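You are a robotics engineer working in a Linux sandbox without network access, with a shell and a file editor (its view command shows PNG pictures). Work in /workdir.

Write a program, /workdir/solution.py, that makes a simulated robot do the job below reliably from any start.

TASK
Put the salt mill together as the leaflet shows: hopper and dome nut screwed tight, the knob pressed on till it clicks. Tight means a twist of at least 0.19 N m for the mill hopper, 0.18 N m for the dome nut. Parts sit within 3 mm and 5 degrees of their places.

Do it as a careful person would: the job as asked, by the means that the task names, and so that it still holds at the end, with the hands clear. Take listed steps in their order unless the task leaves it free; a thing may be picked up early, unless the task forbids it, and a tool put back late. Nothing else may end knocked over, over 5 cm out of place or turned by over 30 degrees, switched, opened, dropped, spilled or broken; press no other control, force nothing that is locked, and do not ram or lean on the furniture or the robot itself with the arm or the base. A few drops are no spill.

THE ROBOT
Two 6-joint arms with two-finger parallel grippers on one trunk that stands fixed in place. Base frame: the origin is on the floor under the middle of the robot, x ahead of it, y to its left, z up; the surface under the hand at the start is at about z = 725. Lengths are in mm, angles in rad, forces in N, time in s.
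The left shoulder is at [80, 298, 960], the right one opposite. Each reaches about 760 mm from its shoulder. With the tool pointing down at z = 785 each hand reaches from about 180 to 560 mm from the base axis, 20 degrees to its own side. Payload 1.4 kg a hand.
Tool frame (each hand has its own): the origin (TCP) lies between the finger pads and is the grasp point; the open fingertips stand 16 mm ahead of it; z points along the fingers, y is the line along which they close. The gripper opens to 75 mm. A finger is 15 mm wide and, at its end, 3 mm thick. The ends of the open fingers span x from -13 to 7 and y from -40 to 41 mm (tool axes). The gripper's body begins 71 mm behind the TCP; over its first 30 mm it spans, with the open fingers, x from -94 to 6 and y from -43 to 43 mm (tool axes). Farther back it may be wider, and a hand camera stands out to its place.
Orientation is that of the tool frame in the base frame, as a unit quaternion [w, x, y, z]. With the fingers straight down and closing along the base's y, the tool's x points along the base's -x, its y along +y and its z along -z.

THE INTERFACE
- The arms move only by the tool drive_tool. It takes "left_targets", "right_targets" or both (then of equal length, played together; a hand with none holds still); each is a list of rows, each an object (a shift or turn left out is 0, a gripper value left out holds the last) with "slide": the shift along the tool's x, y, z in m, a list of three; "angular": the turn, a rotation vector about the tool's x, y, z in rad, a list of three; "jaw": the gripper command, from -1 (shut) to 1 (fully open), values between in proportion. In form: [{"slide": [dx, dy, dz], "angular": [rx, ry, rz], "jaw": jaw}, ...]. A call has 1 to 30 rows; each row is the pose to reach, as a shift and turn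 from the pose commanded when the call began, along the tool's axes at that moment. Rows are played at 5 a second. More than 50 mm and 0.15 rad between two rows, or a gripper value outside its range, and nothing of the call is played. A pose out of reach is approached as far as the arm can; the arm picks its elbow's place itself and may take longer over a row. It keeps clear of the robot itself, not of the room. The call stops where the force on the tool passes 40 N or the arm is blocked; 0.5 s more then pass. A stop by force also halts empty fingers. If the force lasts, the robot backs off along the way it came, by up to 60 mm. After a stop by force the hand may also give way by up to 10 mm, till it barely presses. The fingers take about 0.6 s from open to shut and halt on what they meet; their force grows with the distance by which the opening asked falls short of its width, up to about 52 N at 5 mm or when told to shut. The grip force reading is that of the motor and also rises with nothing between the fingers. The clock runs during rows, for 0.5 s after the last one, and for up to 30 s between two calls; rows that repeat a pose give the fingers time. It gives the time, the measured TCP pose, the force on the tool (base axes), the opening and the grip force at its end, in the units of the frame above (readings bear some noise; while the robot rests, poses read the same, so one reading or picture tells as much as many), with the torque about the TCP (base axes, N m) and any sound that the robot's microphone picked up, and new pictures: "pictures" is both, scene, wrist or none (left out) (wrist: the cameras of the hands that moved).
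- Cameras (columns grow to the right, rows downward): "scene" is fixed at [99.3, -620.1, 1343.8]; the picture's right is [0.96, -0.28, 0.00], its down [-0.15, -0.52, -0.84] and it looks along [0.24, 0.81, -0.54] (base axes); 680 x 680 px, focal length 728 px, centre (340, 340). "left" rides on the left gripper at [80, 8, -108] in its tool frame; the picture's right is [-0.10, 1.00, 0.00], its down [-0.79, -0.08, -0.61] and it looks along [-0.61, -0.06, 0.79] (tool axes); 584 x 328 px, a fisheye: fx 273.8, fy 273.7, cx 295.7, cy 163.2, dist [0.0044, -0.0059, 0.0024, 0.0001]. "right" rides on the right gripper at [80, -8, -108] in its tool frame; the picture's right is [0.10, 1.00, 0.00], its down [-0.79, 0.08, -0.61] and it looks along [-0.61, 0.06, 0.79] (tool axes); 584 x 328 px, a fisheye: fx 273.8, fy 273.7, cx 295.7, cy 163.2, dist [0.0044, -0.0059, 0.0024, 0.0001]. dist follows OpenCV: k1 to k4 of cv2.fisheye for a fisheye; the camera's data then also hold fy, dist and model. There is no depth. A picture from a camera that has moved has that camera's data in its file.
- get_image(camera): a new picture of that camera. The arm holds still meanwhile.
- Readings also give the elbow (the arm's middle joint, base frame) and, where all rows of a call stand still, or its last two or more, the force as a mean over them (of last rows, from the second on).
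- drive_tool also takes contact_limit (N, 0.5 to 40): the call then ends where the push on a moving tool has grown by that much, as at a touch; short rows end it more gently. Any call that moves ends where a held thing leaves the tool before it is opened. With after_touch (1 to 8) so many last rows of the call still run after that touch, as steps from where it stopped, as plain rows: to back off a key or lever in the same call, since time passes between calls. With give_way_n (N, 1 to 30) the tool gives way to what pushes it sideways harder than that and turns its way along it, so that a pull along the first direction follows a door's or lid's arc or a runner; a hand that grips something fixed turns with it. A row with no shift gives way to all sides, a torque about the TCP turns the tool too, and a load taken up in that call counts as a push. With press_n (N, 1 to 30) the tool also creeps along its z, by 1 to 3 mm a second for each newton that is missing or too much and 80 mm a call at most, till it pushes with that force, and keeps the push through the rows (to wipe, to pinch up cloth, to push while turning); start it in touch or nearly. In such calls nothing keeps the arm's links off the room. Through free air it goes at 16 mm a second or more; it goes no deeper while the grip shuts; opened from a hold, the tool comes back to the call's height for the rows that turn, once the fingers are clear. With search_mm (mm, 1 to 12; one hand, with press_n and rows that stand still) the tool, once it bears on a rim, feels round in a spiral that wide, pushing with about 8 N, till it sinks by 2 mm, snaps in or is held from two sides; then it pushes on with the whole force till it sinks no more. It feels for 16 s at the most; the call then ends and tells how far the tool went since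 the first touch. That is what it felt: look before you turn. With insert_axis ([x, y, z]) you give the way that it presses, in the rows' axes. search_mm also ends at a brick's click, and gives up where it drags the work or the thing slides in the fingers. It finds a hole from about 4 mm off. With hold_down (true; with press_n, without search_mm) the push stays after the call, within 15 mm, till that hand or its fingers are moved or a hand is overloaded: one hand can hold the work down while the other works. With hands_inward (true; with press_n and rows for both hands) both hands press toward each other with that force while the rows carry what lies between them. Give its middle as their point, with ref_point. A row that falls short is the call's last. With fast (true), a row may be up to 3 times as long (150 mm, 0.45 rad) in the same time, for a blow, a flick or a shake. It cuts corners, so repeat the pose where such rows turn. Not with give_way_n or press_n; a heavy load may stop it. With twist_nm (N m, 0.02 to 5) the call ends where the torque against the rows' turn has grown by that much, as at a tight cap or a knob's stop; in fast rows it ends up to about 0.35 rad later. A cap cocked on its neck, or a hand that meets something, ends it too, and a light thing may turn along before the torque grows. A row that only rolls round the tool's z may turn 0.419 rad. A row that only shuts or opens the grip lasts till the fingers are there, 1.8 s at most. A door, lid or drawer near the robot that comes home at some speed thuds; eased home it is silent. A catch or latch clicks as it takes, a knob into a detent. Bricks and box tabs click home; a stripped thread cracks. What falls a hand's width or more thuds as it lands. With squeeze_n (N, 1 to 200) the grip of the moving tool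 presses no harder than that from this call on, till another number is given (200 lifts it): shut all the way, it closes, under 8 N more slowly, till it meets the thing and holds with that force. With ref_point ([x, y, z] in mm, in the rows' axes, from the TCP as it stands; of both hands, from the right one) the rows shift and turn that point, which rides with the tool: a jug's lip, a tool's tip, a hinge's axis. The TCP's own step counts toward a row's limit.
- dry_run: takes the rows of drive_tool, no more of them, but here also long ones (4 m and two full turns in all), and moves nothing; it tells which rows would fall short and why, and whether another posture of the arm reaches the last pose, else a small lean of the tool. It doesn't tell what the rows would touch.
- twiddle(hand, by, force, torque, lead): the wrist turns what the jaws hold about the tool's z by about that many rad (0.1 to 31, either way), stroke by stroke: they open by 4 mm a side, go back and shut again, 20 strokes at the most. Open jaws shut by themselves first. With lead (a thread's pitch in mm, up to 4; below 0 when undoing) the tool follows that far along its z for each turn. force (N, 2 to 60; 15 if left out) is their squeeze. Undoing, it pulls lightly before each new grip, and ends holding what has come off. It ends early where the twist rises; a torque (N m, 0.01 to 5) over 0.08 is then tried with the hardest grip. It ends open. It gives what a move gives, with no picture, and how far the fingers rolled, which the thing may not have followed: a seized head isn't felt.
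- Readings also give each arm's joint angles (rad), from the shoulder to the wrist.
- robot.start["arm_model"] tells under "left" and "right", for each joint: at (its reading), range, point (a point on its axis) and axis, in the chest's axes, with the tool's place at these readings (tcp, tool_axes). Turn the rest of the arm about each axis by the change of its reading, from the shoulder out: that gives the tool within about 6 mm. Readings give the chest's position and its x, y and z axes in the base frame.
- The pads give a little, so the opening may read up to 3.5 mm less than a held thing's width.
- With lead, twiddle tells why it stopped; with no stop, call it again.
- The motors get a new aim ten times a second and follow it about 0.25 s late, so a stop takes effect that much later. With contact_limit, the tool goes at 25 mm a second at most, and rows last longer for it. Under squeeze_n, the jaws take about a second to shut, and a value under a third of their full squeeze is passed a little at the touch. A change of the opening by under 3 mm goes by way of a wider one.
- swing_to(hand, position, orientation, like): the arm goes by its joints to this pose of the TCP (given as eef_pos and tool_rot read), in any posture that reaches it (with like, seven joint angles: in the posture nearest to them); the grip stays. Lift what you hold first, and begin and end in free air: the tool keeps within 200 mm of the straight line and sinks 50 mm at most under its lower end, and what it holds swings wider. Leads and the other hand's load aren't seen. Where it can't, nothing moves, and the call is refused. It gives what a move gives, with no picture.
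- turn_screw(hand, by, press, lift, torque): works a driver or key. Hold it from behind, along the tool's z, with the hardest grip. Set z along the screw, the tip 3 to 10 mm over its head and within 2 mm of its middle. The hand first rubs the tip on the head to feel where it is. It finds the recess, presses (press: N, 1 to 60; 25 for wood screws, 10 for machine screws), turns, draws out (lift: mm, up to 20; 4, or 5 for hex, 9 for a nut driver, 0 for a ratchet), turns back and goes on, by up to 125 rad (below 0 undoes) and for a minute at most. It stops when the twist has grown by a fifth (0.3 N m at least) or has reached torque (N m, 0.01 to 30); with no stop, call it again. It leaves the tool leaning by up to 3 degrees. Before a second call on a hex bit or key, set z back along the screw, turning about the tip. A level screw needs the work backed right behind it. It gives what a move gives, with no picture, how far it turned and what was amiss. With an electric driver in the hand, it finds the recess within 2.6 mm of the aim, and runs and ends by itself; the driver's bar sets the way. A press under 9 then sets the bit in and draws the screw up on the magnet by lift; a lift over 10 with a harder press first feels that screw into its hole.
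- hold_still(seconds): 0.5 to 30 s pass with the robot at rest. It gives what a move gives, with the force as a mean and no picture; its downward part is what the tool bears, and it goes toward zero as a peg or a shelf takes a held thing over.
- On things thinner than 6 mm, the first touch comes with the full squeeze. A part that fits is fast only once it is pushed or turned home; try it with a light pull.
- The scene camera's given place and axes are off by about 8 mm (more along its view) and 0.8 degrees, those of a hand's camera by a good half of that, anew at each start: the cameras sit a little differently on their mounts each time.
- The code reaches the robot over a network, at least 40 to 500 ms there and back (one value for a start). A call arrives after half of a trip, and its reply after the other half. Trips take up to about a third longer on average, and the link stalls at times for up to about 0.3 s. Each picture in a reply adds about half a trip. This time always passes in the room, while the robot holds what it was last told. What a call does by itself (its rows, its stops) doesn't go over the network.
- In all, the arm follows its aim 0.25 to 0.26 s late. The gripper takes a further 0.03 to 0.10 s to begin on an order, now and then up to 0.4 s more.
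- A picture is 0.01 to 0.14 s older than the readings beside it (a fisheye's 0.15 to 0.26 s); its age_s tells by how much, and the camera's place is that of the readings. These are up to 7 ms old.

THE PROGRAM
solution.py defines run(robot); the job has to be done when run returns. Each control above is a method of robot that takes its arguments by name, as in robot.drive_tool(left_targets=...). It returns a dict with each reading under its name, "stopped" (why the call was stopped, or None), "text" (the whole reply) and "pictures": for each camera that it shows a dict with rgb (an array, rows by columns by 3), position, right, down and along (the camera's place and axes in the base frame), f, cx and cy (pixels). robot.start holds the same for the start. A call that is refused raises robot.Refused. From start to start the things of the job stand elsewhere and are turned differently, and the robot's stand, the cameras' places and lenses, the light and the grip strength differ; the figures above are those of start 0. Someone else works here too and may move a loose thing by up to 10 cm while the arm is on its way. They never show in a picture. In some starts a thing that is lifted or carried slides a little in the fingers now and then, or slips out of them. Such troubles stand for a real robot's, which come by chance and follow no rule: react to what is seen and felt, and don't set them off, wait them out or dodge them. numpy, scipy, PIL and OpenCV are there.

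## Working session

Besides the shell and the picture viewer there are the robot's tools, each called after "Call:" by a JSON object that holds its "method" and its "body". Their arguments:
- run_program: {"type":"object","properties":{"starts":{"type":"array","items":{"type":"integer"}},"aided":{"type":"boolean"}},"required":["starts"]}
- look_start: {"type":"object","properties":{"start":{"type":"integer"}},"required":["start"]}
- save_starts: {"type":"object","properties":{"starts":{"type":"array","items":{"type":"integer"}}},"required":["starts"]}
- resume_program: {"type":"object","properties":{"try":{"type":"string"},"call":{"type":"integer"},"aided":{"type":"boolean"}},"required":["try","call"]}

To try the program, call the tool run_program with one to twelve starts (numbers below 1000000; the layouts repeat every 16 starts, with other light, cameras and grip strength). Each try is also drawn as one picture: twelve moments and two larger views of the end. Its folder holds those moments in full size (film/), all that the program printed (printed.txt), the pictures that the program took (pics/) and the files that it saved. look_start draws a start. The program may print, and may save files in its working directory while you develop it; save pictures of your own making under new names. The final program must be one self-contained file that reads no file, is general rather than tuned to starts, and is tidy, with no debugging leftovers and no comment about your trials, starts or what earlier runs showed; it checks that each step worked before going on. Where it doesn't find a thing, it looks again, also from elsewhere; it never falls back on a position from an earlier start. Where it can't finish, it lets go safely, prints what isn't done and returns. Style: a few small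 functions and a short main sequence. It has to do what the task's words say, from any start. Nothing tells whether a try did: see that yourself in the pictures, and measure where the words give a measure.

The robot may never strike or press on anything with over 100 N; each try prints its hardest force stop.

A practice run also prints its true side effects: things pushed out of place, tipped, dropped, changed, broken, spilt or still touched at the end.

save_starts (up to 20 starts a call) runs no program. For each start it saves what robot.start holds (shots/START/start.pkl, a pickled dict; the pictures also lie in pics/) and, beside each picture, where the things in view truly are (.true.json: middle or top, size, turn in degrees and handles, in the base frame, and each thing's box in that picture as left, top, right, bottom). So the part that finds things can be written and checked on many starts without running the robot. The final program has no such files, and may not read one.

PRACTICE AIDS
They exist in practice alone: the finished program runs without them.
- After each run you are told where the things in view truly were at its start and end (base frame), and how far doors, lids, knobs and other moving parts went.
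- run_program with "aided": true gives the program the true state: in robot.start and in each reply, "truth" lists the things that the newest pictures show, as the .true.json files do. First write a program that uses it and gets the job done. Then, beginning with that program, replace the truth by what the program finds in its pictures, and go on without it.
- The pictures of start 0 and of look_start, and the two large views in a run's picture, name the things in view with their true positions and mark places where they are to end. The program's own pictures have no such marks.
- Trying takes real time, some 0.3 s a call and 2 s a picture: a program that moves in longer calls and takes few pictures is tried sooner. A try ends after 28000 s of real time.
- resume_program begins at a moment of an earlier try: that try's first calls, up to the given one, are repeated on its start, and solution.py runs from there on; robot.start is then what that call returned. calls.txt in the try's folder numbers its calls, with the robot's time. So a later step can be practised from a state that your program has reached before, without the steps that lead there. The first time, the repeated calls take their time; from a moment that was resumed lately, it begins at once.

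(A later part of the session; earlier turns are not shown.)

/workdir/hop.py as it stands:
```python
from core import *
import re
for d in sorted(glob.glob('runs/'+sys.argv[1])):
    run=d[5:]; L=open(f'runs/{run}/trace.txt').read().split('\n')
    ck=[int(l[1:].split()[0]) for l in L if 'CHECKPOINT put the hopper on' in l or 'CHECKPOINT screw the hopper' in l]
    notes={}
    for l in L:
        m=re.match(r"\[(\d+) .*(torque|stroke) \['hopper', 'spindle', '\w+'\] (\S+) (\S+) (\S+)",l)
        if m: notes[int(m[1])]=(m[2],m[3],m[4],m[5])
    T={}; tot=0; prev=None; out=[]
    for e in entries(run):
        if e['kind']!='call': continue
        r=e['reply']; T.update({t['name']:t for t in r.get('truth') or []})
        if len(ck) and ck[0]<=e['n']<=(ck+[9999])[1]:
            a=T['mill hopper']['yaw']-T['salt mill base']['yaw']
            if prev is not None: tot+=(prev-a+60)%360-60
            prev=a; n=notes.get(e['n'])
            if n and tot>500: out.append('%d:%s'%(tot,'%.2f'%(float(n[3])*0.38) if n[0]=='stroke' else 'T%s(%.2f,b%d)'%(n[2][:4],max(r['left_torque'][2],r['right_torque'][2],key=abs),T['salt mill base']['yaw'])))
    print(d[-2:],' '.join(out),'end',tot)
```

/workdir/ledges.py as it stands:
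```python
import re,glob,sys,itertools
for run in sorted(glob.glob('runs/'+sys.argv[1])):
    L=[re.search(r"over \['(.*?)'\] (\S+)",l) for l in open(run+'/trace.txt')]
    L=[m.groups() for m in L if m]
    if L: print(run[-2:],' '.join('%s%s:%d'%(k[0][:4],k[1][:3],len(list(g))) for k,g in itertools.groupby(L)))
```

```bash
cd /workdir && python3 ledges.py '026_*'; ./py nut.py '026_*'; ./py hop.py '026_*'; cat tr.sh
```

```text
68 burr82:1 spin82:2 hopp82.:1 lid183:1 lid171:1 lid150:1 lid127:1 coll183:1 coll171:1 cran183:1 cran171:2 dome182:1 knob177:4
69 burr82:1 spin82:3 hopp82.:1 lid183:1 lid171:1 lid150:1 lid127:1 coll183:1 coll171:1 cran183:1 cran171:1 dome182:1 knob177:1
70 burr82:1 spin82:1 hopp82.:1 lid183:1 lid171:1 lid150:1 lid127:1 coll183:1 coll171:1 cran183:2 cran171:1 dome182:1 knob177:1
71 burr82:1 spin82:2 hopp82.:1 lid183:1 lid171:2 lid150:2 lid127:1 coll183:2 coll171:1 cran183:1 cran171:2 dome182:1 knob177:1
72 burr82:1 spin82:1 hopp82.:1 lid183:1 lid171:1 lid150:2 lid127:1 coll183:1 coll171:2 cran183:1 cran171:1 dome182:1 knob177:1
73 burr82:2 spin82:2 hopp82.:1 lid183:1 lid171:1 lid150:6 lid127:4 coll183:1 coll171:1 cran183:4 cran171:1 dome182:3 knob177:3
74 burr82:1 spin82:1 hopp82.:1 lid183:1 lid171:1 lid150:1 lid127:1 coll183:1 coll171:1 cran183:1 cran171:1 dome182:7 knob177:1
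75 burr82:2 spin82:5 hopp82.:2 lid183:1 lid171:1 lid150:2 lid127:1 coll183:1 coll171:1 cran183:1 cran171:1 dome182:1 knob177:1
76 burr82:1 spin82:1 hopp82.:1 lid183:1 lid171:1 lid150:1 lid127:1 coll183:1 coll171:1 cran183:1 cran171:1 dome182:1 knob177:1
77 burr82:1 spin82:1 hopp82.:9 lid183:1 lid171:1 lid150:1 lid127:1 coll183:1 coll171:1 cran183:1 cran171:1 dome182:4 knob177:1
78 burr82:1 spin82:4 hopp82.:1 lid183:1 lid171:1 lid150:1 lid127:1 coll183:1 coll171:2 cran183:1 cran171:1 dome182:1 knob177:1
79 burr82:1 spin82:1 hopp82.:6 lid183:1 lid171:1 lid150:4 lid127:1 coll183:1 coll171:1 cran183:1 cran171:2 dome182:1 knob177:1
#!/bin/bash
# tr.sh run [from call] [to call]
awk -v a=${2:-0} -v b=${3:-99999} '{n=substr($1,2)+0} /^\[/ {ok=(n>=a&&n<=b)} ok' /workdir/runs/$1/trace.txt | tr -s ' ' | sed "s/true//g; s/\.0\b//g; s/'//g; s/, /,/g; s/ [0-9]*s\]/]/"Traceback (most recent call last):
  File "/workdir/nut.py", line 21, in <module>
    rows=nut_log(d[5:])
  File "/workdir/nut.py", line 11, in nut_log
    for e in entries(run):
             ~~~~~~~^^^^^
  File "/workdir/core.py", line 55, in entries
    out=[]; f=open(f'/workdir/runs/{run}/log.pkl','rb')
              ~~~~^^^^^^^^^^^^^^^^^^^^^^^^^^^^^^^^^^^^^
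FileNotFoundError: [Errno 2] No such file or directory: '/workdir/runs/026_start68/log.pkl'
Traceback (most recent call last):
  File "/workdir/hop.py", line 11, in <module>
    for e in entries(run):
             ~~~~~~~^^^^^
  File "/workdir/core.py", line 55, in entries
    out=[]; f=open(f'/workdir/runs/{run}/log.pkl','rb')
              ~~~~^^^^^^^^^^^^^^^^^^^^^^^^^^^^^^^^^^^^^
FileNotFoundError: [Errno 2] No such file or directory: '/workdir/runs/026_start68/log.pkl'
```

```bash
cd /workdir && ./tr.sh 026_start69 144 238 | cut -c1-210; echo; grep -n "CHECKPOINT\|TROUBLE" runs/026_start75/trace.txt | cut -c1-120
```

```text
[146] measure spindle 1 q0.69 d [-0.2 -1.2 0. ] r [-0. 0. -0.] at [401.5 146.2 731. ] -1 sup [29] ([406,151] y-91 t0 z731)
[150] grip spindle 1 q0.66 d [ 2.8 -0.9 0.1] r [-0.9 -2.9 -0. ] at [404.1 144.9 731.1] -1 sup [17] ([406,150] y-91 t0 z731)
[153] offer [spindle] [[-41.4,16.7,0.2],[12.7,50.1,-0.3]] -1 ([454,21] y-116 t4 z831)
[155] measure base 3 q0.56 d [ 0.1 0.7 -0.5] r [-0. 0. -0.4] at [452.3 16.1 724.5] 4 sup [106] ([460,20] y-85 t0 z725)
[155] watcher [] [-0.2,2.2,-0.7] 0.447 138
[155] grip spindle 1 q0.59 d [-2.3 2.3 2. ] r [ 0. 0.2 -0. ] at [445.7 18.9 833.3] -26 sup [106,138] ([454,21] y-116 t4 z831)
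[158] measure base 3 q0.60 d [-0.3 -0.6 0.2] r [-0. 0. 0.6] at [452. 15.5 725.2] 4 sup [100] ([460,20] y-85 t0 z725)
[158] watcher [] [-0.1,2.7,-1.3] 0.417 131
[158] grip spindle 1 q0.60 d [ 0.5 -0.5 1.4] r [-1.4 -1.3 -0. ] at [442.5 24.1 820.3] -26 sup [100,131] ([457,21] y-116 t14 z814)
[170] over [spindle] 82 [-13.5,11.7,94] [0.8,-0.7,0] ([453,23] y-116 t16 z803)
[171] dipped [spindle] [-13.2,11.5,94.3] ([453,23] y-116 t16 z803)
[172] slid [spindle] [-12.9,11.1,93.8] ([453,23] y-116 t16 z803)
[173] righted [spindle] [-13,10.8,94.5] ([448,27] y-115 t9 z805)
[177] measure base 3 q0.48 d [ 0.5 -0.1 -0.6] r [-0. 0. -0.2] at [452.5 15.4 724.4] 4 sup [117] ([460,20] y-85 t0 z725)
[177] watcher [] [-1.3,1.4,-0.2] 0.386 128
[177] grip spindle 1 q0.56 d [-1.3 1. -2.4] r [3. 3.3 0. ] at [433.1 28.4 805. ] -26 sup [117,128] ([439,34] y-116 t0 z804)
[189] over [spindle] 82 [-16.6,12.9,91] [-0.8,0.7,0] ([436,36] y-116 t2 z803)
[190] dipped [spindle] [-18.5,14,83.7] ([436,36] y-116 t2 z797)
[191] slid [spindle] [-16.1,11.3,83.7] ([438,34] y-117 t1 z797)
[192] righted [spindle] [-14.2,9.3,83.4] ([446,28] y-116 t11 z796)
[193] lowered [spindle] 9.9 [-0.225,-0.164] ([447,28] y-116 t12 z796)
[194] lowered [spindle] 10 [-0.21,-0.168] ([447,28] y-116 t12 z796)
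[196] rocked [spindle] [-11,6.2,83.2] ([449,26] y-118 t15 z796)
[197] lowered [spindle] 10.1 [1.1,-1.3] ([450,25] y-118 t17 z795)
[198] lowered [spindle] 9.9 [2,-1.9] ([451,24] y-118 t18 z795)
[200] measure base 3 q0.38 d [-1.1 0.6 0.2] r [-0. -0. -0.] at [451.4 15.9 725.2] 4 sup [99] ([460,20] y-85 t0 z725)
[200] watcher [] [-0.3,-0.1,-0.8] 0.409 124
[200] grip spindle 1 q0.51 d [-11.3 9.1 3.3] r [ 6.5 8.5 -0. ] at [433.3 28.3 800. ] -25 sup [99,124] ([451,24] y-118 t18 z795)
[200] TROUBLE Trying to put the spindle in: the spindle has gone down beside its place
[216] measure base 1 q0.55 d [ 0.1 -0.7 -0.4] r [-0. -0. -0.1] at [451.5 15.3 724.9] 4 sup [180,39,147,93,150,57] ([460,20] y-85 t0 z725)
[218] offer [spindle] [[-42,29.3,-0.9],[81.5,49.5,-0.1]] -1 ([458,19] y-118 t8 z820)
[220] measure base 3 q0.46 d [ 0.8 0.2 -0.4] r [-0. 0. 0.3] at [452.3 15.5 724.6] 4 sup [121] ([460,20] y-85 t0 z725)
[220] watcher [] [-1.1,-0.3,-0.4] 0.439 50
[220] grip spindle 1 q0.52 d [-1.4 1.5 -0.8] r [ 2.7 2.5 -0. ] at [446.7 18.7 822.4] -26 sup [121,50] ([458,19] y-118 t8 z820)
[223] measure base 3 q0.46 d [-0.6 0. -0. ] r [-0. -0. -0.1] at [451.7 15.5 725. ] 4 sup [110] ([460,20] y-85 t0 z725)
[223] watcher [] [-1,-0.9,-0.6] 0.534 43
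[223] grip spindle 1 q0.56 d [-2.4 2.1 -0.2] r [ 2.7 2.8 -0.1] at [445. 22.2 812.1] -25 sup [110,43] ([464,17] y-118 t15 z809)
[226] over [spindle] 82 [-0.5,0.5,97.7] [0.8,-0.7,0] ([465,15] y-117 t10 z810)
[227] dipped [spindle] [-1,1.3,82] ([466,15] y-118 t11 z794)
[228] slid [spindle] [0.3,-1.5,75.6] ([468,12] y-118 t12 z788)
[229] righted [spindle] [-0.7,0.7,78.9] ([459,20] y-118 t1 z794)
[230] lowered [spindle] -0.503 [0.9,-1] ([460,19] y-118 t1 z787)
[232] measure base 3 q0.57 d [ 0.8 -0.2 -1. ] r [-0. 0. -0.2] at [452.5 15.3 724. ] 4 sup [112] ([460,20] y-85 t0 z725)
[232] watcher [] [-1.7,-0.8,0.5] 0.557 45
[232] grip spindle 1 q0.69 d [ 0.5 -0.1 0.1] r [-0.4 -0.6 0. ] at [453.6 14.3 786.7] -26 sup [112,45] ([460,19] y-118 t1 z787)
[237] measure base 3 q0.64 d [-0.3 0.2 -0.8] r [-0. 0. 0.1] at [452.2 15.5 724.2] 4 sup [113] ([460,20] y-85 t0 z725)
[237] watcher [] [-1.7,-1,0.4] 0.511 52
[237] measure spindle 1 q0.48 d [ 0.4 -0.8 0. ] r [-0.7 0.1 0. ] at [452.8 14.5 786.1] -26 sup [113,52] ([461,19] y-118 t0 z787)
[237] height [spindle] 61.8 ([461,19] y-118 t0 z787)
[238] CHECKPOINT put the spindle in call 238 real 854 cpu 91

12:[51 136s] CHECKPOINT find the parts call 51 real 319 cpu 40
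25:[87 205s] CHECKPOINT put the drawer in call 87 real 417 cpu 46
33:[96 230s] CHECKPOINT push the drawer home call 96 real 455 cpu 54
42:[134 289s] CHECKPOINT draw the base within reach call 134 real 541 cpu 58
66:[174 346s] CHECKPOINT put the burr ring in call 174 real 657 cpu 65
103:[226 440s] TROUBLE Trying to put the spindle in: the spindle has gone down beside its place
140:[282 551s] CHECKPOINT put the spindle in call 282 real 1025 cpu 97
163:[319 615s] CHECKPOINT put the hopper on call 319 real 1132 cpu 105
181:[362 740s] CHECKPOINT screw the hopper tight call 362 real 1289 cpu 108
225:[420 823s] CHECKPOINT put the lid on call 420 real 1441 cpu 119
255:[466 900s] CHECKPOINT put the collar on call 466 real 1560 cpu 128
284:[505 966s] CHECKPOINT put the crank on call 505 real 1671 cpu 140
286:[508 978s] TROUBLE Trying to put the dome nut on: the dome nut is not where it was seen
288:[542 1052s] TROUBLE Trying to put the dome nut on: there is no free way
313:[602 1171s] CHECKPOINT put the dome nut on call 602 real 1949 cpu 172
357:[687 1464s] CHECKPOINT screw the dome nut tight call 687 real 2734 cpu 181
376:[724 1529s] CHECKPOINT press the knob on call 724 real 2825 cpu 191
379:[726 1532s] CHECKPOINT point the crank as the leaflet shows call 726 real 2829 cpu 193
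383:[731 1554s] CHECKPOINT see that the drawer has stayed home call 731 real 2854 cpu 201
```

```bash
cd /workdir && ./tr.sh 026_start75 175 282 | grep -v "watcher\|measure base" | cut -c1-200; echo; ./tr.sh 026_start75 505 590 | cut -c1-200; sed -n 155,192p runs/026_start69/calls.txt | tr '\n' ';'
```

```text
[178] measure spindle 1 q0.51 d [ 0.8 -0.6 -0.2] r [-0. -0. -0.] at [467. 141.8 730.8] 15 sup [60] ([463,146] y-75 t0 z731)
[182] grip spindle 1 q0.47 d [-13.3 4.3 -1.6] r [ 3.4 10.4 -0. ] at [453.6 145.5 729.2] 15 sup [46] ([463,145] y-75 t0 z731)
[185] offer [spindle] [[-31.4,37.1,0.6],[28.2,32,-0.1]] -1 ([401,24] y-92 t10 z833)
[187] grip spindle 1 q0.45 d [ 1. -0.9 1.6] r [-0.5 -0.5 0. ] at [400.9 22. 833.4] -2 sup [148,61] ([401,24] y-92 t10 z833)
[190] grip spindle 1 q0.44 d [-2.3 2.1 0.9] r [-0.2 -0.6 0.1] at [396.2 23.4 817. ] -1 sup [126,56] ([408,18] y-91 t2 z816)
[193] over [spindle] 82 [-0.6,0.2,99.3] [0.9,-0.5,0] ([414,13] y-91 t1 z813)
[194] dipped [spindle] [-2.2,1.4,93.3] ([413,14] y-91 t2 z807)
[195] slid [spindle] [0.1,0.2,93.3] ([415,13] y-92 t2 z807)
[196] righted [spindle] [-2,2,90.8] ([406,20] y-92 t10 z804)
[200] grip spindle 1 q0.44 d [-5. 2.4 -2. ] r [ 1. 2.5 -0.1] at [399.6 23.2 813.2] -2 sup [151,61] ([398,26] y-93 t20 z815)
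[206] over [spindle] 82 [4.6,-3.4,101.3] [-0.9,0.5,0] ([403,19] y-94 t25 z817)
[207] dipped [spindle] [2.9,-1.8,89.5] ([403,20] y-94 t24 z805)
[208] slid [spindle] [3.5,-3.5,89] ([403,19] y-94 t25 z805)
[209] righted [spindle] [4.7,-4.8,91.1] ([413,13] y-92 t14 z806)
[213] grip spindle 1 q0.42 d [-2.9 2.5 2.3] r [1.1 0.7 0. ] at [395.6 22.5 821.9] -1 sup [145,66] ([413,14] y-91 t1 z818)
[215] over [spindle] 82 [-0.4,-0,100.1] [0.8,-0.5,0] ([419,10] y-91 t3 z812)
[216] dipped [spindle] [0.1,-0.3,95.1] ([420,10] y-91 t3 z807)
[217] slid [spindle] [8.7,-6.1,87.2] ([428,4] y-92 t3 z799)
[218] righted [spindle] [4.8,0,83] ([417,15] y-92 t14 z796)
[219] lowered [spindle] 7.1 [6.6,-5.1] ([424,9] y-92 t17 z793)
[220] lowered [spindle] 6.8 [6.4,-5] ([424,9] y-92 t17 z793)
[222] rocked [spindle] [6.1,-1,81.9] ([417,12] y-92 t15 z795)
[223] lowered [spindle] 7.1 [5.6,-5.3] ([423,7] y-93 t16 z793)
[224] lowered [spindle] 6.9 [5.5,-5.1] ([423,7] y-93 t16 z793)
[226] grip spindle 1 q0.55 d [ 3.1 -1.9 -1.4] r [ 0.3 0.2 -0. ] at [421.2 5.5 792.1] -2 sup [127,63] ([423,7] y-93 t16 z793)
[226] TROUBLE Trying to put the spindle in: the spindle has gone down beside its place
[244] offer [spindle] [[-15.4,40.5,0.7],[28,32.5,0.1]] -1 ([409,20] y-76 t13 z833)
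[246] grip spindle 1 q0.43 d [ 1.7 -1. 1.4] r [-0.6 -0.8 0. ] at [405.3 18.7 833.3] 14 sup [130,56] ([409,20] y-76 t13 z833)
[249] grip spindle 1 q0.43 d [10.7 -3.6 -0.2] r [-3.1 -8.6 0. ] at [407.9 15. 818.7] 14 sup [98,59] ([412,16] y-76 t1 z818)
[252] over [spindle] 82 [-1.4,-0.3,98.7] [1,-0.3,0] ([414,16] y-76 t7 z809)
[253] dipped [spindle] [-4,1.8,89.6] ([412,18] y-76 t9 z800)
[254] slid [spindle] [1.4,-1,89.4] ([417,15] y-76 t8 z800)
[255] righted [spindle] [-1.6,1.6,83.6] ([406,20] y-75 t3 z796)
[256] lowered [spindle] 10.5 [-0.214,0.086] ([405,20] y-75 t3 z796)
[257] lowered [spindle] 10.4 [-0.183,0.051] ([405,20] y-75 t4 z796)
[259] rocked [spindle] [-2.9,1.9,76.3] ([404,20] y-75 t2 z788)
[260] lowered [spindle] 1.7 [-0.421,0.07] ([404,20] y-75 t2 z787)
[261] lowered [spindle] 1.7 [-0.421,0.07] ([404,20] y-75 t2 z787)
[263] grip spindle 1 q0.57 d [ 4.9 -1.9 5.5] r [-1.5 -3.7 0. ] at [406.5 16.9 793.2] 14 sup [82,70] ([404,20] y-75 t2 z787)
[267] grip spindle 1 q0.55 d [ 2.4 -0.5 -5.1] r [0.5 0.2 0.1] at [408.3 17.4 813.8] 14 sup [120,75] ([398,22] y-76 t10 z812)
[269] over [spindle] 82 [4.1,-2.4,100.6] [-1,0.3,0] ([399,20] y-76 t12 z811)
[270] dipped [spindle] [1.5,0.5,88.2] ([397,22] y-76 t10 z799)
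[271] slid [spindle] [0.1,1.3,83] ([396,23] y-76 t11 z794)
[272] righted [spindle] [1.4,-0.7,80.1] ([406,19] y-76 t0 z793)
[273] lowered [spindle] 1.7 [0.199,0.074] ([406,19] y-76 t1 z787)
[274] lowered [spindle] 1.6 [0.072,0.06] ([406,19] y-76 t1 z787)
[276] grip spindle 1 q0.55 d [-0.1 0.4 1.1] r [ 0.3 -1.1 0. ] at [406.9 16.8 788.7] 14 sup [80,69] ([406,19] y-76 t1 z787)
[281] measure spindle 1 q0.43 d [-0.2 0.6 0.5] r [ 0.4 -1.1 0. ] at [406.1 18.1 787. ] 14 sup [95,66] ([406,20] y-76 t0 z787)
[281] height [spindle] 62.3 ([406,20] y-76 t0 z787)
[282] CHECKPOINT put the spindle in call 282 real 1025 cpu 97

[505] CHECKPOINT put the crank on call 505 real 1671 cpu 140
[508] measure dome nut 1 q0.27 d [1.7 0.1 0.1] r [-0. 0. -0.] at [304.4 186.6 725.1] -0 sup [3] ([280,-244] y-101 t0 z725)
[508] TROUBLE Trying to put the dome nut on: the dome nut is not where it was seen
[541] measure base 1 q0.66 d [ 0.3 -0.1 0.5] r [ 0. -0. 0.2] at [406.4 17.4 724.7] -1 sup [165,127,134,24,94,28] ([406,20] y-91 t0 z725)
[542] TROUBLE Trying to put the dome nut on: there is no free way
[569] measure base 1 q0.64 d [-0. 0. -0.5] r [ 0. -0. -0.] at [406.3 17.4 724.5] -1 sup [133,150,140,107,90,13] ([406,20] y-91 t0 z725)
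[572] measure dome nut 1 q0.82 d [-0.2 1.4 -0.1] r [-0. -0. -0.] at [ 279. -244.6 724.9] -0 sup [52] ([280,-244] y-101 t0 z725)
[576] grip dome nut 1 q0.76 d [ 0. -0.3 -0.1] r [ 0. 0. -0.] at [ 278.6 -245.1 724.9] -0 sup [29] ([279,-244] y-101 t0 z725)
[579] offer [dome nut] [[13.9,20,-0],[-23.2,49.6,-0.2]] 1 ([403,19] y-27 t0 z930)
[581] measure base 7 q0.74 d [-0. 0.4 -0.7] r [-0. -0. -0.5] at [406.3 17.8 724.3] -2 sup [145] ([406,20] y-91 t0 z725)
[581] watcher [] [1.1,-2.7,-0.5] 0.52 197
[581] measure spindle 1 q0.53 d [-0. 0.1 -0. ] r [-0. -0. -0.] at [406.3 18. 786.3] 13 sup [145,197] ([406,20] y-76 t0 z787)
[581] grip dome nut 1 q0.85 d [ 0.6 0.1 -0.9] r [-0.1 -0.3 -0. ] at [403.2 17.1 929.2] 74 sup [145,197] ([403,19] y-27 t0 z930)
[586] measure base 7 q0.76 d [ 0.2 -0.1 -0.9] r [-0. -0. 0.] at [406.5 17.7 724.1] -2 sup [141] ([406,20] y-91 t0 z725)
[586] watcher [] [0.9,-2.5,-0.4] 0.503 193
[586] measure spindle 1 q0.45 d [-0.1 0.1 0. ] r [-0.1 -0.2 -0. ] at [406.5 17.8 786.2] 13 sup [141,193] ([406,20] y-76 t0 z787)
[586] grip dome nut 1 q0.89 d [ 0.2 0.1 -0.1] r [ 0.2 -0.3 0. ] at [406.5 18.3 912.6] 74 sup [141,193] ([406,20] y-28 t1 z913)
155 337.6 s get_image;156 340.9 s drive_tool;157 341.1 s get_image;158 341.4 s get_image;159 343.7 s drive_tool;160 344.7 s drive_tool;161 346.0 s drive_tool;162 347.1 s drive_tool;163 348.1 s drive_tool;164 349.1 s drive_tool;165 350.1 s drive_tool;166 351.2 s drive_tool;167 352.2 s drive_tool;168 353.2 s drive_tool;169 354.3 s drive_tool;170 355.3 s drive_tool;171 356.3 s drive_tool;172 358.6 s drive_tool;173 361.8 s drive_tool;174 363.4 s drive_tool;175 365.1 s drive_tool;176 365.2 s get_image;177 365.5 s get_image;178 368.2 s drive_tool;179 369.2 s drive_tool;180 370.2 s drive_tool;181 371.3 s drive_tool;182 372.3 s drive_tool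;183 373.3 s drive_tool;184 374.4 s drive_tool;185 375.4 s drive_tool;186 376.4 s drive_tool;187 377.4 s drive_tool;188 378.4 s drive_tool;189 379.6 s drive_tool;190 380.8 s drive_tool;191 383.0 s drive_tool;192 386.3 s drive_tool;
```

```bash
cd /workdir && for s in 68 71 73 78; do echo "== $s"; ./tr.sh 026_start$s | grep -E "(over|dipped|slid|righted|rocked|lowered) \[spindle|grip spindle" | cut -c1-170; done
```

```text
== 68
[238] grip spindle 1 q0.60 d [ 1.1 -0.1 0.2] r [ 0.1 -0.1 0. ] at [519.2 363.5 730.6] 78 sup [91] ([523,369] y-101 t0 z731)
[244] grip spindle 1 q0.44 d [-1.1 1.5 0.3] r [1.2 0.7 0. ] at [440.5 12. 831.1] 33 sup [132,67] ([451,16] y-146 t1 z831)
[247] grip spindle 1 q0.51 d [-1. 0.6 0.2] r [0. 0.3 0.1] at [442.3 15.5 820.1] 34 sup [119,56] ([461,13] y-144 t10 z817)
[253] over [spindle] 82 [0.2,0.1,99.4] [0.7,-0.7,0] ([462,8] y-146 t9 z812)
[254] dipped [spindle] [-1.2,1.4,89.5] ([462,8] y-146 t10 z802)
[255] slid [spindle] [1,-0.2,83] ([464,7] y-145 t10 z795)
[256] righted [spindle] [0.1,0,79] ([456,13] y-145 t1 z793)
[257] lowered [spindle] 0.064 [0.116,0.112] ([456,13] y-145 t1 z787)
[259] grip spindle 1 q0.54 d [-1.9 1.6 5.6] r [2.5 3.2 0. ] at [443.9 9.8 792.5] 34 sup [90,58] ([456,13] y-145 t1 z787)
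[263] grip spindle 1 q0.53 d [ 4. -3.1 -3.8] r [-3.6 -4.5 -0. ] at [448.7 2.1 815.2] 34 sup [124,54] ([447,18] y-145 t16 z811)
[270] over [spindle] 82 [3.8,-3.4,99.8] [-0.7,0.7,0] ([452,16] y-145 t12 z810)
[271] dipped [spindle] [0.4,-0.4,83.3] ([450,18] y-145 t10 z795)
[272] slid [spindle] [-0.1,0.1,83.5] ([449,18] y-145 t11 z794)
[273] righted [spindle] [1,1.2,77.3] ([457,13] y-145 t0 z791)
[274] lowered [spindle] 1.4 [0.9,-0.7] ([458,12] y-145 t0 z787)
[275] lowered [spindle] 1.1 [0.8,-0.7] ([458,12] y-145 t0 z787)
[277] grip spindle 1 q0.57 d [ 0.5 -0.9 0.5] r [-0.9 -0.5 -0. ] at [448.7 7. 787.9] 34 sup [103,58] ([458,12] y-145 t0 z787)
== 71
[195] grip spindle 1 q0.63 d [-0.6 -0.3 2.7] r [-0.7 -2.2 -0. ] at [474.7 274.3 733.4] 23 sup [50] ([471,280] y-66 t0 z731)
[200] grip spindle 1 q0.61 d [ 0.6 -0.1 1.1] r [-0.9 -1.1 0. ] at [444.3 14.6 836.2] -12 sup [145,123] ([444,18] y-101 t3 z833)
[203] grip spindle 1 q0.57 d [-0.5 0.5 0.6] r [-0.4 -0.4 -0.1] at [440.8 21. 824.5] -11 sup [115,131] ([448,17] y-102 t14 z818)
[215] over [spindle] 82 [-8.4,6.9,104.4] [0.7,-0.7,0] ([448,17] y-102 t14 z813)
[216] dipped [spindle] [-8.7,7.4,103.6] ([448,17] y-102 t15 z813)
[217] slid [spindle] [-6.6,6.2,104.9] ([448,17] y-102 t15 z813)
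[218] righted [spindle] [-8.8,7.9,104.4] ([441,23] y-101 t5 z815)
[222] grip spindle 1 q0.53 d [-0.6 0.1 -0.4] r [1.1 1.6 0.1] at [447.9 13.8 819.2] -11 sup [146,118] ([442,22] y-101 t7 z815)
[226] over [spindle] 82 [2.8,-2.5,98.6] [-0.7,0.7,0] ([445,21] y-101 t10 z808)
[227] dipped [spindle] [-0.4,0.2,83.1] ([443,23] y-101 t8 z793)
[228] slid [spindle] [-0.8,0.3,76.8] ([442,23] y-101 t9 z786)
[229] righted [spindle] [1.1,-0.9,76.2] ([450,16] y-101 t2 z787)
[230] lowered [spindle] 3.3 [-0.328,0.249] ([450,16] y-101 t2 z787)
[232] grip spindle 1 q0.60 d [ 1.7 -2. -0.6] r [-1.8 -1.5 0. ] at [451.1 11. 789.2] -11 sup [120,105] ([450,16] y-101 t2 z787)
== 73
[219] grip spindle 1 q0.67 d [ 3. -0.2 0.1] r [-0.3 -0.1 -0. ] at [527.1 297.7 729.8] 21 sup [76] ([515,311] y-68 t0 z731)
[224] grip spindle 1 q0.58 d [ 0.3 -0. 0.5] r [-1. -1.1 0. ] at [448.9 14.9 830.1] -28 sup [154,14] ([446,29] y-117 t1 z830)
[227] grip spindle 1 q0.49 d [-1. 1.1 2.1] r [-1.2 -1.1 -0. ] at [449.4 17.2 822.8] -27 sup [109,15] ([455,23] y-116 t13 z819)
[241] over [spindle] 82 [-0.2,0.3,97.8] [0.7,-0.7,0] ([459,19] y-117 t14 z809)
[243] dipped [spindle] [-0.2,0.3,97.5] ([459,19] y-117 t14 z809)
[245] slid [spindle] [-0.7,0.8,95.8] ([458,19] y-117 t14 z807)
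[247] righted [spindle] [-0.8,0.9,95.2] ([458,19] y-117 t14 z807)
[251] grip spindle 1 q0.62 d [-0.1 -0.1 0.3] r [-0.1 -0. 0.1] at [451.5 9.8 820.8] -28 sup [128,14] ([446,26] y-116 t8 z819)
[255] over [spindle] 82 [2.9,-2.5,98.4] [-0.7,0.7,0] ([449,27] y-117 t9 z810)
[256] dipped [spindle] [0.4,-0.4,81.8] ([447,28] y-117 t7 z793)
[257] slid [spindle] [-0.3,-0.8,84] ([446,28] y-117 t8 z795)
[258] righted [spindle] [1.5,-2.7,80.3] ([454,22] y-116 t3 z793)
[259] lowered [spindle] 1.9 [-0.222,-0.434] ([454,21] y-116 t3 z787)
[260] lowered [spindle] 2 [0.062,-0.59] ([454,21] y-116 t3 z787)
[262] grip spindle 1 q0.67 d [0.1 0.1 1.4] r [-1.3 -1.3 0. ] at [454.4 9.7 790.1] -28 sup [95,13] ([454,21] y-116 t3 z787)
== 78
[176] grip spindle 1 q0.58 d [ 0.5 -0.2 4.2] r [ 0.3 -5.7 0. ] at [548.6 269.6 733.6] 77 sup [79] ([560,256] y-105 t0 z731)
[182] grip spindle 1 q0.54 d [-1.4 0.7 -1.6] r [2. 4.9 0. ] at [444.4 44.4 830.5] 48 sup [187,0] ([457,31] y-132 t7 z825)
[185] grip spindle 1 q0.51 d [-0.8 0.8 1.8] r [ 1. -0.1 -0.1] at [445.4 50.4 818.4] 48 sup [162,1] ([463,34] y-131 t13 z810)
[187] over [spindle] 82 [-0.9,0.5,98.1] [0.9,-0.5,0] ([466,30] y-132 t11 z804)
[188] dipped [spindle] [-2.1,1.5,87.6] ([465,31] y-131 t12 z794)
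[189] slid [spindle] [0.1,1.2,86.9] ([467,31] y-131 t11 z794)
[190] righted [spindle] [0,1.6,78.3] ([460,35] y-131 t1 z787)
[191] lowered [spindle] 4.8 [-0.305,-0.224] ([460,35] y-131 t0 z787)
[192] lowered [spindle] 4.9 [-0.203,-0.37] ([460,35] y-131 t0 z787)
[194] rocked [spindle] [1.2,1.3,77.8] ([460,34] y-132 t0 z787)
[195] lowered [spindle] 4.7 [0.145,-0.081] ([460,34] y-132 t0 z787)
[196] lowered [spindle] 4.8 [0.154,-0.087] ([460,34] y-132 t0 z787)
[198] grip spindle 1 q0.54 d [-1.1 0. 0.5] r [-0.1 2.1 0. ] at [452.1 44.9 792.7] 47 sup [159,0] ([460,34] y-132 t0 z787)
[202] grip spindle 1 q0.48 d [ 1.8 -0.6 0.5] r [ 0.1 -1. 0.1] at [452.4 46.7 813. ] 48 sup [188,0] ([450,41] y-131 t11 z804)
[214] over [spindle] 82 [1.8,-1.1,97.7] [-0.9,0.5,0] ([453,37] y-132 t12 z803)
[215] dipped [spindle] [-1.5,1.6,82.9] ([450,39] y-132 t11 z789)
[216] slid [spindle] [-1.5,1.5,83.5] ([449,40] y-131 t12 z789)
[217] righted [spindle] [0.1,-0.2,78.8] ([458,34] y-131 t1 z787)
[218] lowered [spindle] 5.8 [0.027,0.035] ([458,34] y-131 t1 z787)
[220] rocked [spindle] [0.2,-1.6,78.5] ([459,34] y-132 t1 z787)
[221] lowered [spindle] 6 [-0.001,0.006] ([459,34] y-132 t1 z787)
[223] grip spindle 1 q0.58 d [-1.8 0.8 -0.9] r [ 0.2 1.1 -0. ] at [452.1 44.6 791.7] 48 sup [178,0] ([459,34] y-132 t1 z787)
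[227] grip spindle 1 q0.46 d [ 0.7 -0.1 -1.3] r [-0.4 -1.7 -0.1] at [448.3 46.8 816.9] 48 sup [171,0] ([463,31] y-132 t10 z811)
[229] over [spindle] 82 [-0.4,-0.4,99.4] [0.9,-0.5,0] ([465,29] y-131 t10 z807)
[230] dipped [spindle] [-1.3,0.4,87.8] ([466,30] y-131 t11 z796)
[231] slid [spindle] [-0.2,-0.1,86] ([467,29] y-131 t11 z794)
[232] righted [spindle] [1,2.1,81.7] ([460,35] y-131 t0 z791)
[233] lowered [spindle] 3.8 [-0.527,-0.294] ([460,35] y-131 t1 z787)
[234] lowered [spindle] 3.8 [-0.59,-0.455] ([460,35] y-131 t1 z787)
[236] grip spindle 1 q0.59 d [-0.2 0.4 1.3] r [ 1. 0.5 -0. ] at [453. 46.4 792.2] 48 sup [180,0] ([460,35] y-131 t1 z787)
[240] grip spindle 1 q0.50 d [ 2.2 -0.7 -5. ] r [ 0.3 0.1 -0.2] at [458.5 43.6 816.6] 48 sup [197,0] ([454,38] y-131 t13 z814)
[245] over [spindle] 82 [4.3,-2.7,99.4] [-0.9,0.5,0] ([454,36] y-131 t14 z811)
[246] dipped [spindle] [1.1,-0.3,85.9] ([452,38] y-131 t12 z798)
[247] slid [spindle] [-1.2,2.1,83.7] ([449,40] y-131 t12 z795)
[248] righted [spindle] [-0.9,-0,77.4] ([458,35] y-132 t1 z791)
[249] lowered [spindle] 0.8 [0.468,-0.125] ([459,34] y-132 t1 z787)
[251] grip spindle 1 q0.42 d [-3.2 0.7 -0.7] r [0.6 3. 0. ] at [449.6 45.4 786.3] 47 sup [171,0] ([459,34] y-132 t1 z787)
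```

```bash
cd /workdir && ./tr.sh 026_start75 0 51 | cut -c1-150; for s in 77 79; do echo "== $s"; ./tr.sh 026_start$s | grep -E "(over|dipped|again|lowered|offer) \[hopper|grip hopper|measure base 4|watcher" | awk '/offer \[hopper/{p=1} p' | head -48 | cut -c1-150; done; find runs -name log.pkl | xargs ls -la | awk '{print $5,$9}' | tail -30
```

```text
[50] base [451. -48.1 725.1] -1 ([450,-45] y-90 t0 z725)
[50] hopper [ 247.6 -128.2 724.7] 0 ([247,-127] y99 t0 z725)
[50] drawer [365.8 86.6 724.9] -3 ([352,90] y-93 t0 z725)
[50] lid [ 443.6 -223.9 724.8] -0 ([445,-221] y61 t0 z725)
[50] burr ring [483.6 67.1 725. ] 0 ([482,71] y-81 t0 z725)
[50] collar [ 451.6 -304.2 725. ] 0 ([454,-302] y-123 t0 z725)
[50] crank [ 333.5 -230.6 725.6] 86 ([336,-195] y86 t0 z725)
[50] spindle rest [465.4 142.3 724.7] 15 ([463,146] y-75 t0 z725)
[50] spindle [466.2 142.4 731.4] 15 ([463,146] y-75 t0 z731)
[50] dome nut [ 279. -244.9 724.4] 0 ([280,-244] y-101 t0 z725)
[50] knob [311.5 -34.6 725.7] -0 ([310,-33] y45 t0 z725)
[51] CHECKPOINT find the parts call 51 real 319 cpu 40
== 77
[228] offer [hopper] [[-31.7,33.4,0.2],[43.1,32.4,0.1]] -1 ([403,35] y129 t1 z923)
[230] measure base 4 q0.48 d [-0.8 -0.4 0.6] r [0. 0. 0.5] at [397.3 41.5 725.6] -2 sup [195] ([407,32] y-93 t0 z725)
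[230] watcher [] [1,2.7,-0.9] 0.521 42
[230] grip hopper 1 q0.66 d [-0.2 0. 0.4] r [-0.4 -0.2 0. ] at [393.8 45.1 922.8] -107 sup [195,42] ([403,35] y129 t0 z923)
[236] measure base 4 q0.44 d [ 0.3 0.4 -0.1] r [ 0. -0. -0.1] at [397.5 41.9 724.9] -2 sup [161] ([407,32] y-93 t0 z725)
[236] watcher [] [1,2.5,-0.2] 0.558 42
[236] grip hopper 1 q0.58 d [ 1.6 -0.7 -0.4] r [-0.4 -1.2 0. ] at [400.3 39.9 812.9] -107 sup [161,42] ([407,31] y129 t1 z813)
[245] over [hopper] 82.5 [0,0,0] [1.4,-1.2,5] ([405,32] y129 t1 z812)
[246] dipped [hopper,spindle] [-0.7,0.5,-1.4] ([404,33] y129 t0 z807) ([407,31] y-108 t0 z787)
[247] again [hopper,spindle] [-0.6,0.4,-1.5] ([404,33] y129 t0 z807) ([407,31] y-108 t0 z787)
[251] over [hopper] 82.5 [0,0,0] [1.2,-1,4.7] ([405,32] y129 t1 z812)
[252] dipped [hopper,spindle] [-0.3,0.2,-1.3] ([404,33] y129 t0 z807) ([407,31] y-108 t0 z787)
[253] again [hopper,spindle] [-0.2,0.2,-1.4] ([404,33] y129 t0 z807) ([407,31] y-108 t0 z787)
[257] over [hopper] 82.5 [0,0,0] [0.7,-0.5,3.9] ([405,33] y129 t1 z811)
[258] dipped [hopper,spindle] [-0.7,0.7,-1.6] ([404,33] y129 t0 z807) ([407,31] y-108 t0 z787)
[259] again [hopper,spindle] [-0.5,0.5,-1.5] ([404,33] y129 t0 z807) ([407,31] y-108 t0 z787)
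[262] measure base 4 q0.39 d [-0.2 -0.1 0. ] r [ 0. -0. 0.1] at [397.3 41.8 725. ] -2 sup [167] ([407,32] y-93 t0 z725)
[262] watcher [] [1.1,2.5,-0.3] 0.528 40
[262] grip hopper 1 q0.54 d [-0.3 0.2 0.4] r [-0.2 -0.4 -0. ] at [398.1 41.2 812.8] -106 sup [167,40] ([406,32] y129 t1 z813)
[263] over [hopper] 82.5 [0.535,-0.451,0] [1.4,-1.7,4.7] ([406,30] y129 t1 z812)
[264] dipped [hopper,spindle] [-1,0.2,-0.6] ([404,32] y129 t1 z807) ([407,31] y-108 t0 z787)
[265] again [hopper,spindle] [-0.9,0.1,-0.7] ([404,32] y129 t1 z807) ([407,31] y-108 t0 z787)
[268] over [hopper] 82.5 [-0.535,0.451,0] [1,-0.8,5.1] ([406,31] y128 t1 z812)
[269] dipped [hopper,spindle] [-0.7,0.6,-0.9] ([405,32] y128 t1 z807) ([407,31] y-108 t0 z787)
[270] again [hopper,spindle] [-0.327,0.29,-0.671] ([405,32] y128 t1 z807) ([407,31] y-108 t0 z787)
[275] over [hopper] 82.5 [-0.123,-0.689,0] [1.4,-1.8,4.8] ([406,30] y129 t0 z813)
[276] dipped [hopper,spindle] [-0.3,-0.5,-1.1] ([405,31] y129 t1 z807) ([407,31] y-108 t0 z787)
[277] again [hopper,spindle] [-0.3,-0.4,-1.2] ([405,31] y129 t1 z807) ([407,31] y-108 t0 z787)
[281] measure base 4 q0.38 d [0.1 0. 0. ] r [ 0. -0. -0.1] at [397.4 41.9 725. ] -2 sup [161] ([407,31] y-93 t0 z725)
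[281] watcher [] [1,2.3,-0.3] 0.5 48
[281] grip hopper 1 q0.65 d [ 0.5 -0.3 0.3] r [-0.4 -0.9 -0. ] at [397.9 40.6 811.8] -107 sup [161,48] ([406,31] y129 t0 z812)
[282] over [hopper] 82.5 [0.123,0.689,0] [1.3,-0.8,5] ([406,32] y129 t0 z812)
[283] dipped [hopper,spindle] [-0.3,0.8,-1.3] ([405,33] y129 t1 z807) ([407,31] y-108 t0 z787)
[284] again [hopper,spindle] [-0.1,0.8,-1.2] ([406,33] y129 t1 z807) ([407,31] y-108 t0 z787)
[290] over [hopper] 82.5 [-0.658,-0.238,0] [0.1,-0.9,4.1] ([405,31] y129 t0 z812)
[291] dipped [hopper,spindle] [-1.1,0.1,-1.3] ([404,32] y129 t1 z807) ([407,31] y-108 t0 z787)
[292] again [hopper,spindle] [-0.8,-0.1,-1.2] ([405,32] y129 t0 z807) ([407,31] y-108 t0 z787)
[295] over [hopper] 82.5 [0.658,0.238,0] [2.3,-0.9,5.4] ([407,31] y130 t0 z812)
[296] dipped [hopper,spindle] [0.3,0.8,-1.5] ([406,33] y130 t0 z807) ([407,31] y-108 t0 z787)
[297] again [hopper,spindle] [1.7,-0.2,-5] ([407,31] y130 t0 z803) ([407,31] y-108 t0 z787)
[298] lowered [hopper] -0.69 [0.052,-0.037] ([407,31] y130 t0 z803)
[300] measure base 4 q0.48 d [-0.1 -0. -0. ] r [ 0. -0. -0.1] at [397.3 41.8 725. ] -2 sup [144] ([407,31] y-93 t0 z725)
[300] watcher [] [0.9,2,-0.2] 0.383 41
[300] grip hopper 1 q0.63 d [-1. 0.3 1. ] r [-0.4 0.1 -0. ] at [397.9 41.9 803.2] -106 sup [144,41] ([407,31] y130 t0 z803)
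[305] measure base 4 q0.44 d [ 0.7 -0.3 0.3] r [ 0. -0. 0.1] at [398.1 41.5 725.3] -2 sup [177] ([407,31] y-93 t0 z725)
[305] watcher [] [0.3,2.5,-0.4] 0.355 44
[395] watcher [] [1.1,-0.3,-0.5] 0.532 38
[399] watcher [] [1.6,-0.2,-0.5] 0.533 38
== 79
[218] offer [hopper] [[-46.1,18.4,0.2],[67.5,49.1,-0.6]] -1 ([399,13] y102 t1 z922)
[220] measure base 4 q0.57 d [ 0.5 -0.3 -0.1] r [ 0. -0. -0.1] at [399.6 -0.3 724.9] -2 sup [201] ([404,9] y-91 t0 z725)
[220] watcher [] [-1.7,0.8,-0.1] 0.586 95
[220] grip hopper 1 q0.71 d [ 0.2 -0.3 -0.1] r [-0.2 -0.2 -0. ] at [396.6 2.9 922.3] -1 sup [201,95] ([399,13] y102 t1 z922)
[227] measure base 4 q0.41 d [-0.5 0.2 0. ] r [-0. 0. 0.1] at [399.1 -0.1 725. ] -2 sup [122] ([404,9] y-91 t0 z725)
[227] watcher [] [-1.2,0.8,-0.2] 0.635 68
[227] grip hopper 1 q0.70 d [-0.4 0.5 0.4] r [ 0.2 -0.1 0. ] at [400.8 -1.4 812.8] -2 sup [122,68] ([404,8] y102 t1 z812)
[231] over [hopper] 82.5 [0,0,0] [0.8,-1,4.1] ([402,9] y102 t0 z811)
[232] dipped [hopper,spindle] [-0.228,-0.009,-0.337] ([401,10] y102 t0 z807) ([403,9] y-166 t0 z787)
[233] again [hopper,spindle] [-0.207,-0.031,-0.307] ([401,10] y102 t0 z807) ([403,9] y-166 t0 z787)
[239] over [hopper] 82.5 [0,0,0] [1.4,-0.7,4.7] ([403,9] y101 t1 z811)
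[240] dipped [hopper,spindle] [0.094,0.425,-0.203] ([402,10] y101 t0 z807) ([403,9] y-166 t0 z787)
[241] again [hopper,spindle] [-0.022,0.524,-0.114] ([402,10] y101 t0 z807) ([403,9] y-166 t0 z787)
[242] over [hopper] 82.5 [0,0,0] [1.4,-0.8,5.6] ([403,9] y101 t1 z812)
[243] dipped [hopper,spindle] [-0.3,0.8,-0.6] ([402,10] y101 t1 z806) ([403,9] y-166 t0 z787)
[244] again [hopper,spindle] [-0.5,1,-0.7] ([402,10] y101 t1 z806) ([403,9] y-166 t0 z787)
[249] measure base 4 q0.40 d [ 0. 0. -0.1] r [-0. 0. 0.2] at [399.2 -0. 724.9] -1 sup [117] ([404,9] y-91 t0 z725)
[249] watcher [] [-1.1,0.9,-0.2] 0.616 70
[249] grip hopper 1 q0.69 d [ 1.3 -1.1 0. ] r [-1.2 -1.3 -0. ] at [402.1 -2.9 813.2] -2 sup [117,70] ([405,7] y102 t2 z812)
[254] over [hopper] 82.5 [0.535,-0.451,0] [1.6,-1.5,4.4] ([403,9] y102 t0 z812)
[255] dipped [hopper,spindle] [0.194,-0.175,-0.195] ([402,10] y102 t0 z807) ([403,9] y-166 t0 z787)
[256] again [hopper,spindle] [0.202,-0.183,-0.193] ([402,10] y102 t0 z807) ([403,9] y-166 t0 z787)
[259] over [hopper] 82.5 [-0.535,0.451,0] [0.5,-0.5,4.3] ([402,9] y102 t1 z811)
[260] dipped [hopper,spindle] [-0.694,0.551,-0.432] ([401,10] y102 t0 z807) ([403,9] y-166 t0 z787)
[261] again [hopper,spindle] [-0.7,0.6,-0.5] ([401,10] y102 t0 z807) ([403,9] y-166 t0 z787)
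[264] over [hopper] 82.5 [-0.123,-0.689,0] [1.4,-1.9,4.8] ([403,8] y102 t1 z811)
[265] dipped [hopper,spindle] [1.2,-1.2,-4] ([404,9] y102 t0 z803) ([403,9] y-166 t0 z787)
[266] lowered [hopper] 0.165 [0.133,0.087] ([404,9] y102 t0 z803)
[268] measure base 4 q0.42 d [-0.1 -0.1 0.2] r [-0. 0. -0.] at [399.1 -0.1 725.2] -2 sup [127] ([404,9] y-91 t0 z725)
[268] watcher [] [-1,1,-0.3] 0.618 74
[268] grip hopper 1 q0.65 d [ 0.1 -0.4 0.3] r [-0.6 -0.2 0. ] at [400.4 -0.3 803.2] -1 sup [127,74] ([404,9] y102 t0 z803)
[273] measure base 4 q0.50 d [ 0.3 0. -0.4] r [ 0. -0. -0.4] at [399.4 -0.1 724.6] -2 sup [130] ([404,9] y-91 t0 z725)
[273] watcher [] [-1.1,1.1,0.1] 0.469 68
[329] watcher [] [0.8,-1,-1.3] 0.524 34
[333] watcher [] [1.3,-1,-1.2] 0.538 34
[341] watcher [] [-0.005,0.592,-0.421] 0.478 35
[351] watcher [] [1.3,-0.9,-1] 0.618 37
[366] watcher [] [0.8,-0.4,-0.3] 0.586 39
[373] watcher [] [0.5,0,-0.8] 0.583 29
[387] watcher [] [1.1,-0.8,-0.6] 0.7 38
[392] watcher [] [2.3,-3.1,2.7] 0.235 32
[408] watcher [] [1.9,3,-1.4] 0.658 89
[413] watcher [] [2.1,3.4,-1.5] 0.626 61
[422] watcher [] [1.6,3.5,-1.2] 0.595 53
[428] watcher [] [1.6,0.6,-2.2] 0.594 44
[433] watcher [] [2,2.8,-1.8] 0.523 52
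[463] watcher [] [-0.8,4.7,-0.7] 0.7 17
[469] watcher [] [-2.1,4.2,0.3] 0.675 16
152799 runs/010_start0/log.pkl
1998580 runs/010_start1/log.pkl
2594436 runs/010_start2/log.pkl
6228509 runs/010_start3/log.pkl
365613 runs/012_start3/log.pkl
3289648 runs/013_start3/log.pkl
5464403 runs/014_start3/log.pkl
833803 runs/015_start3/log.pkl
833941 runs/015_start5/log.pkl
531693 runs/016_start3/log.pkl
511895 runs/016_start5/log.pkl
27056966 runs/018_start3/log.pkl
2547258 runs/019_start3/log.pkl
19826910 runs/020_start3/log.pkl
30072542 runs/021_start17/log.pkl
21086543 runs/021_start18/log.pkl
10897255 runs/021_start21/log.pkl
31164346 runs/021_start26/log.pkl
14026669 runs/021_start27/log.pkl
21458 runs/022_start16/log.pkl
21174428 runs/023_start28/log.pkl
8640958 runs/023_start29/log.pkl
18180548 runs/023_start30/log.pkl
6217742 runs/023_start33/log.pkl
31955699 runs/023_start34/log.pkl
11000489 runs/023_start36/log.pkl
8584738 runs/023_start37/log.pkl
2630716 runs/023_start42/log.pkl
6780331 runs/023_start43/log.pkl
12698349 runs/024_start53/log.pkl
```

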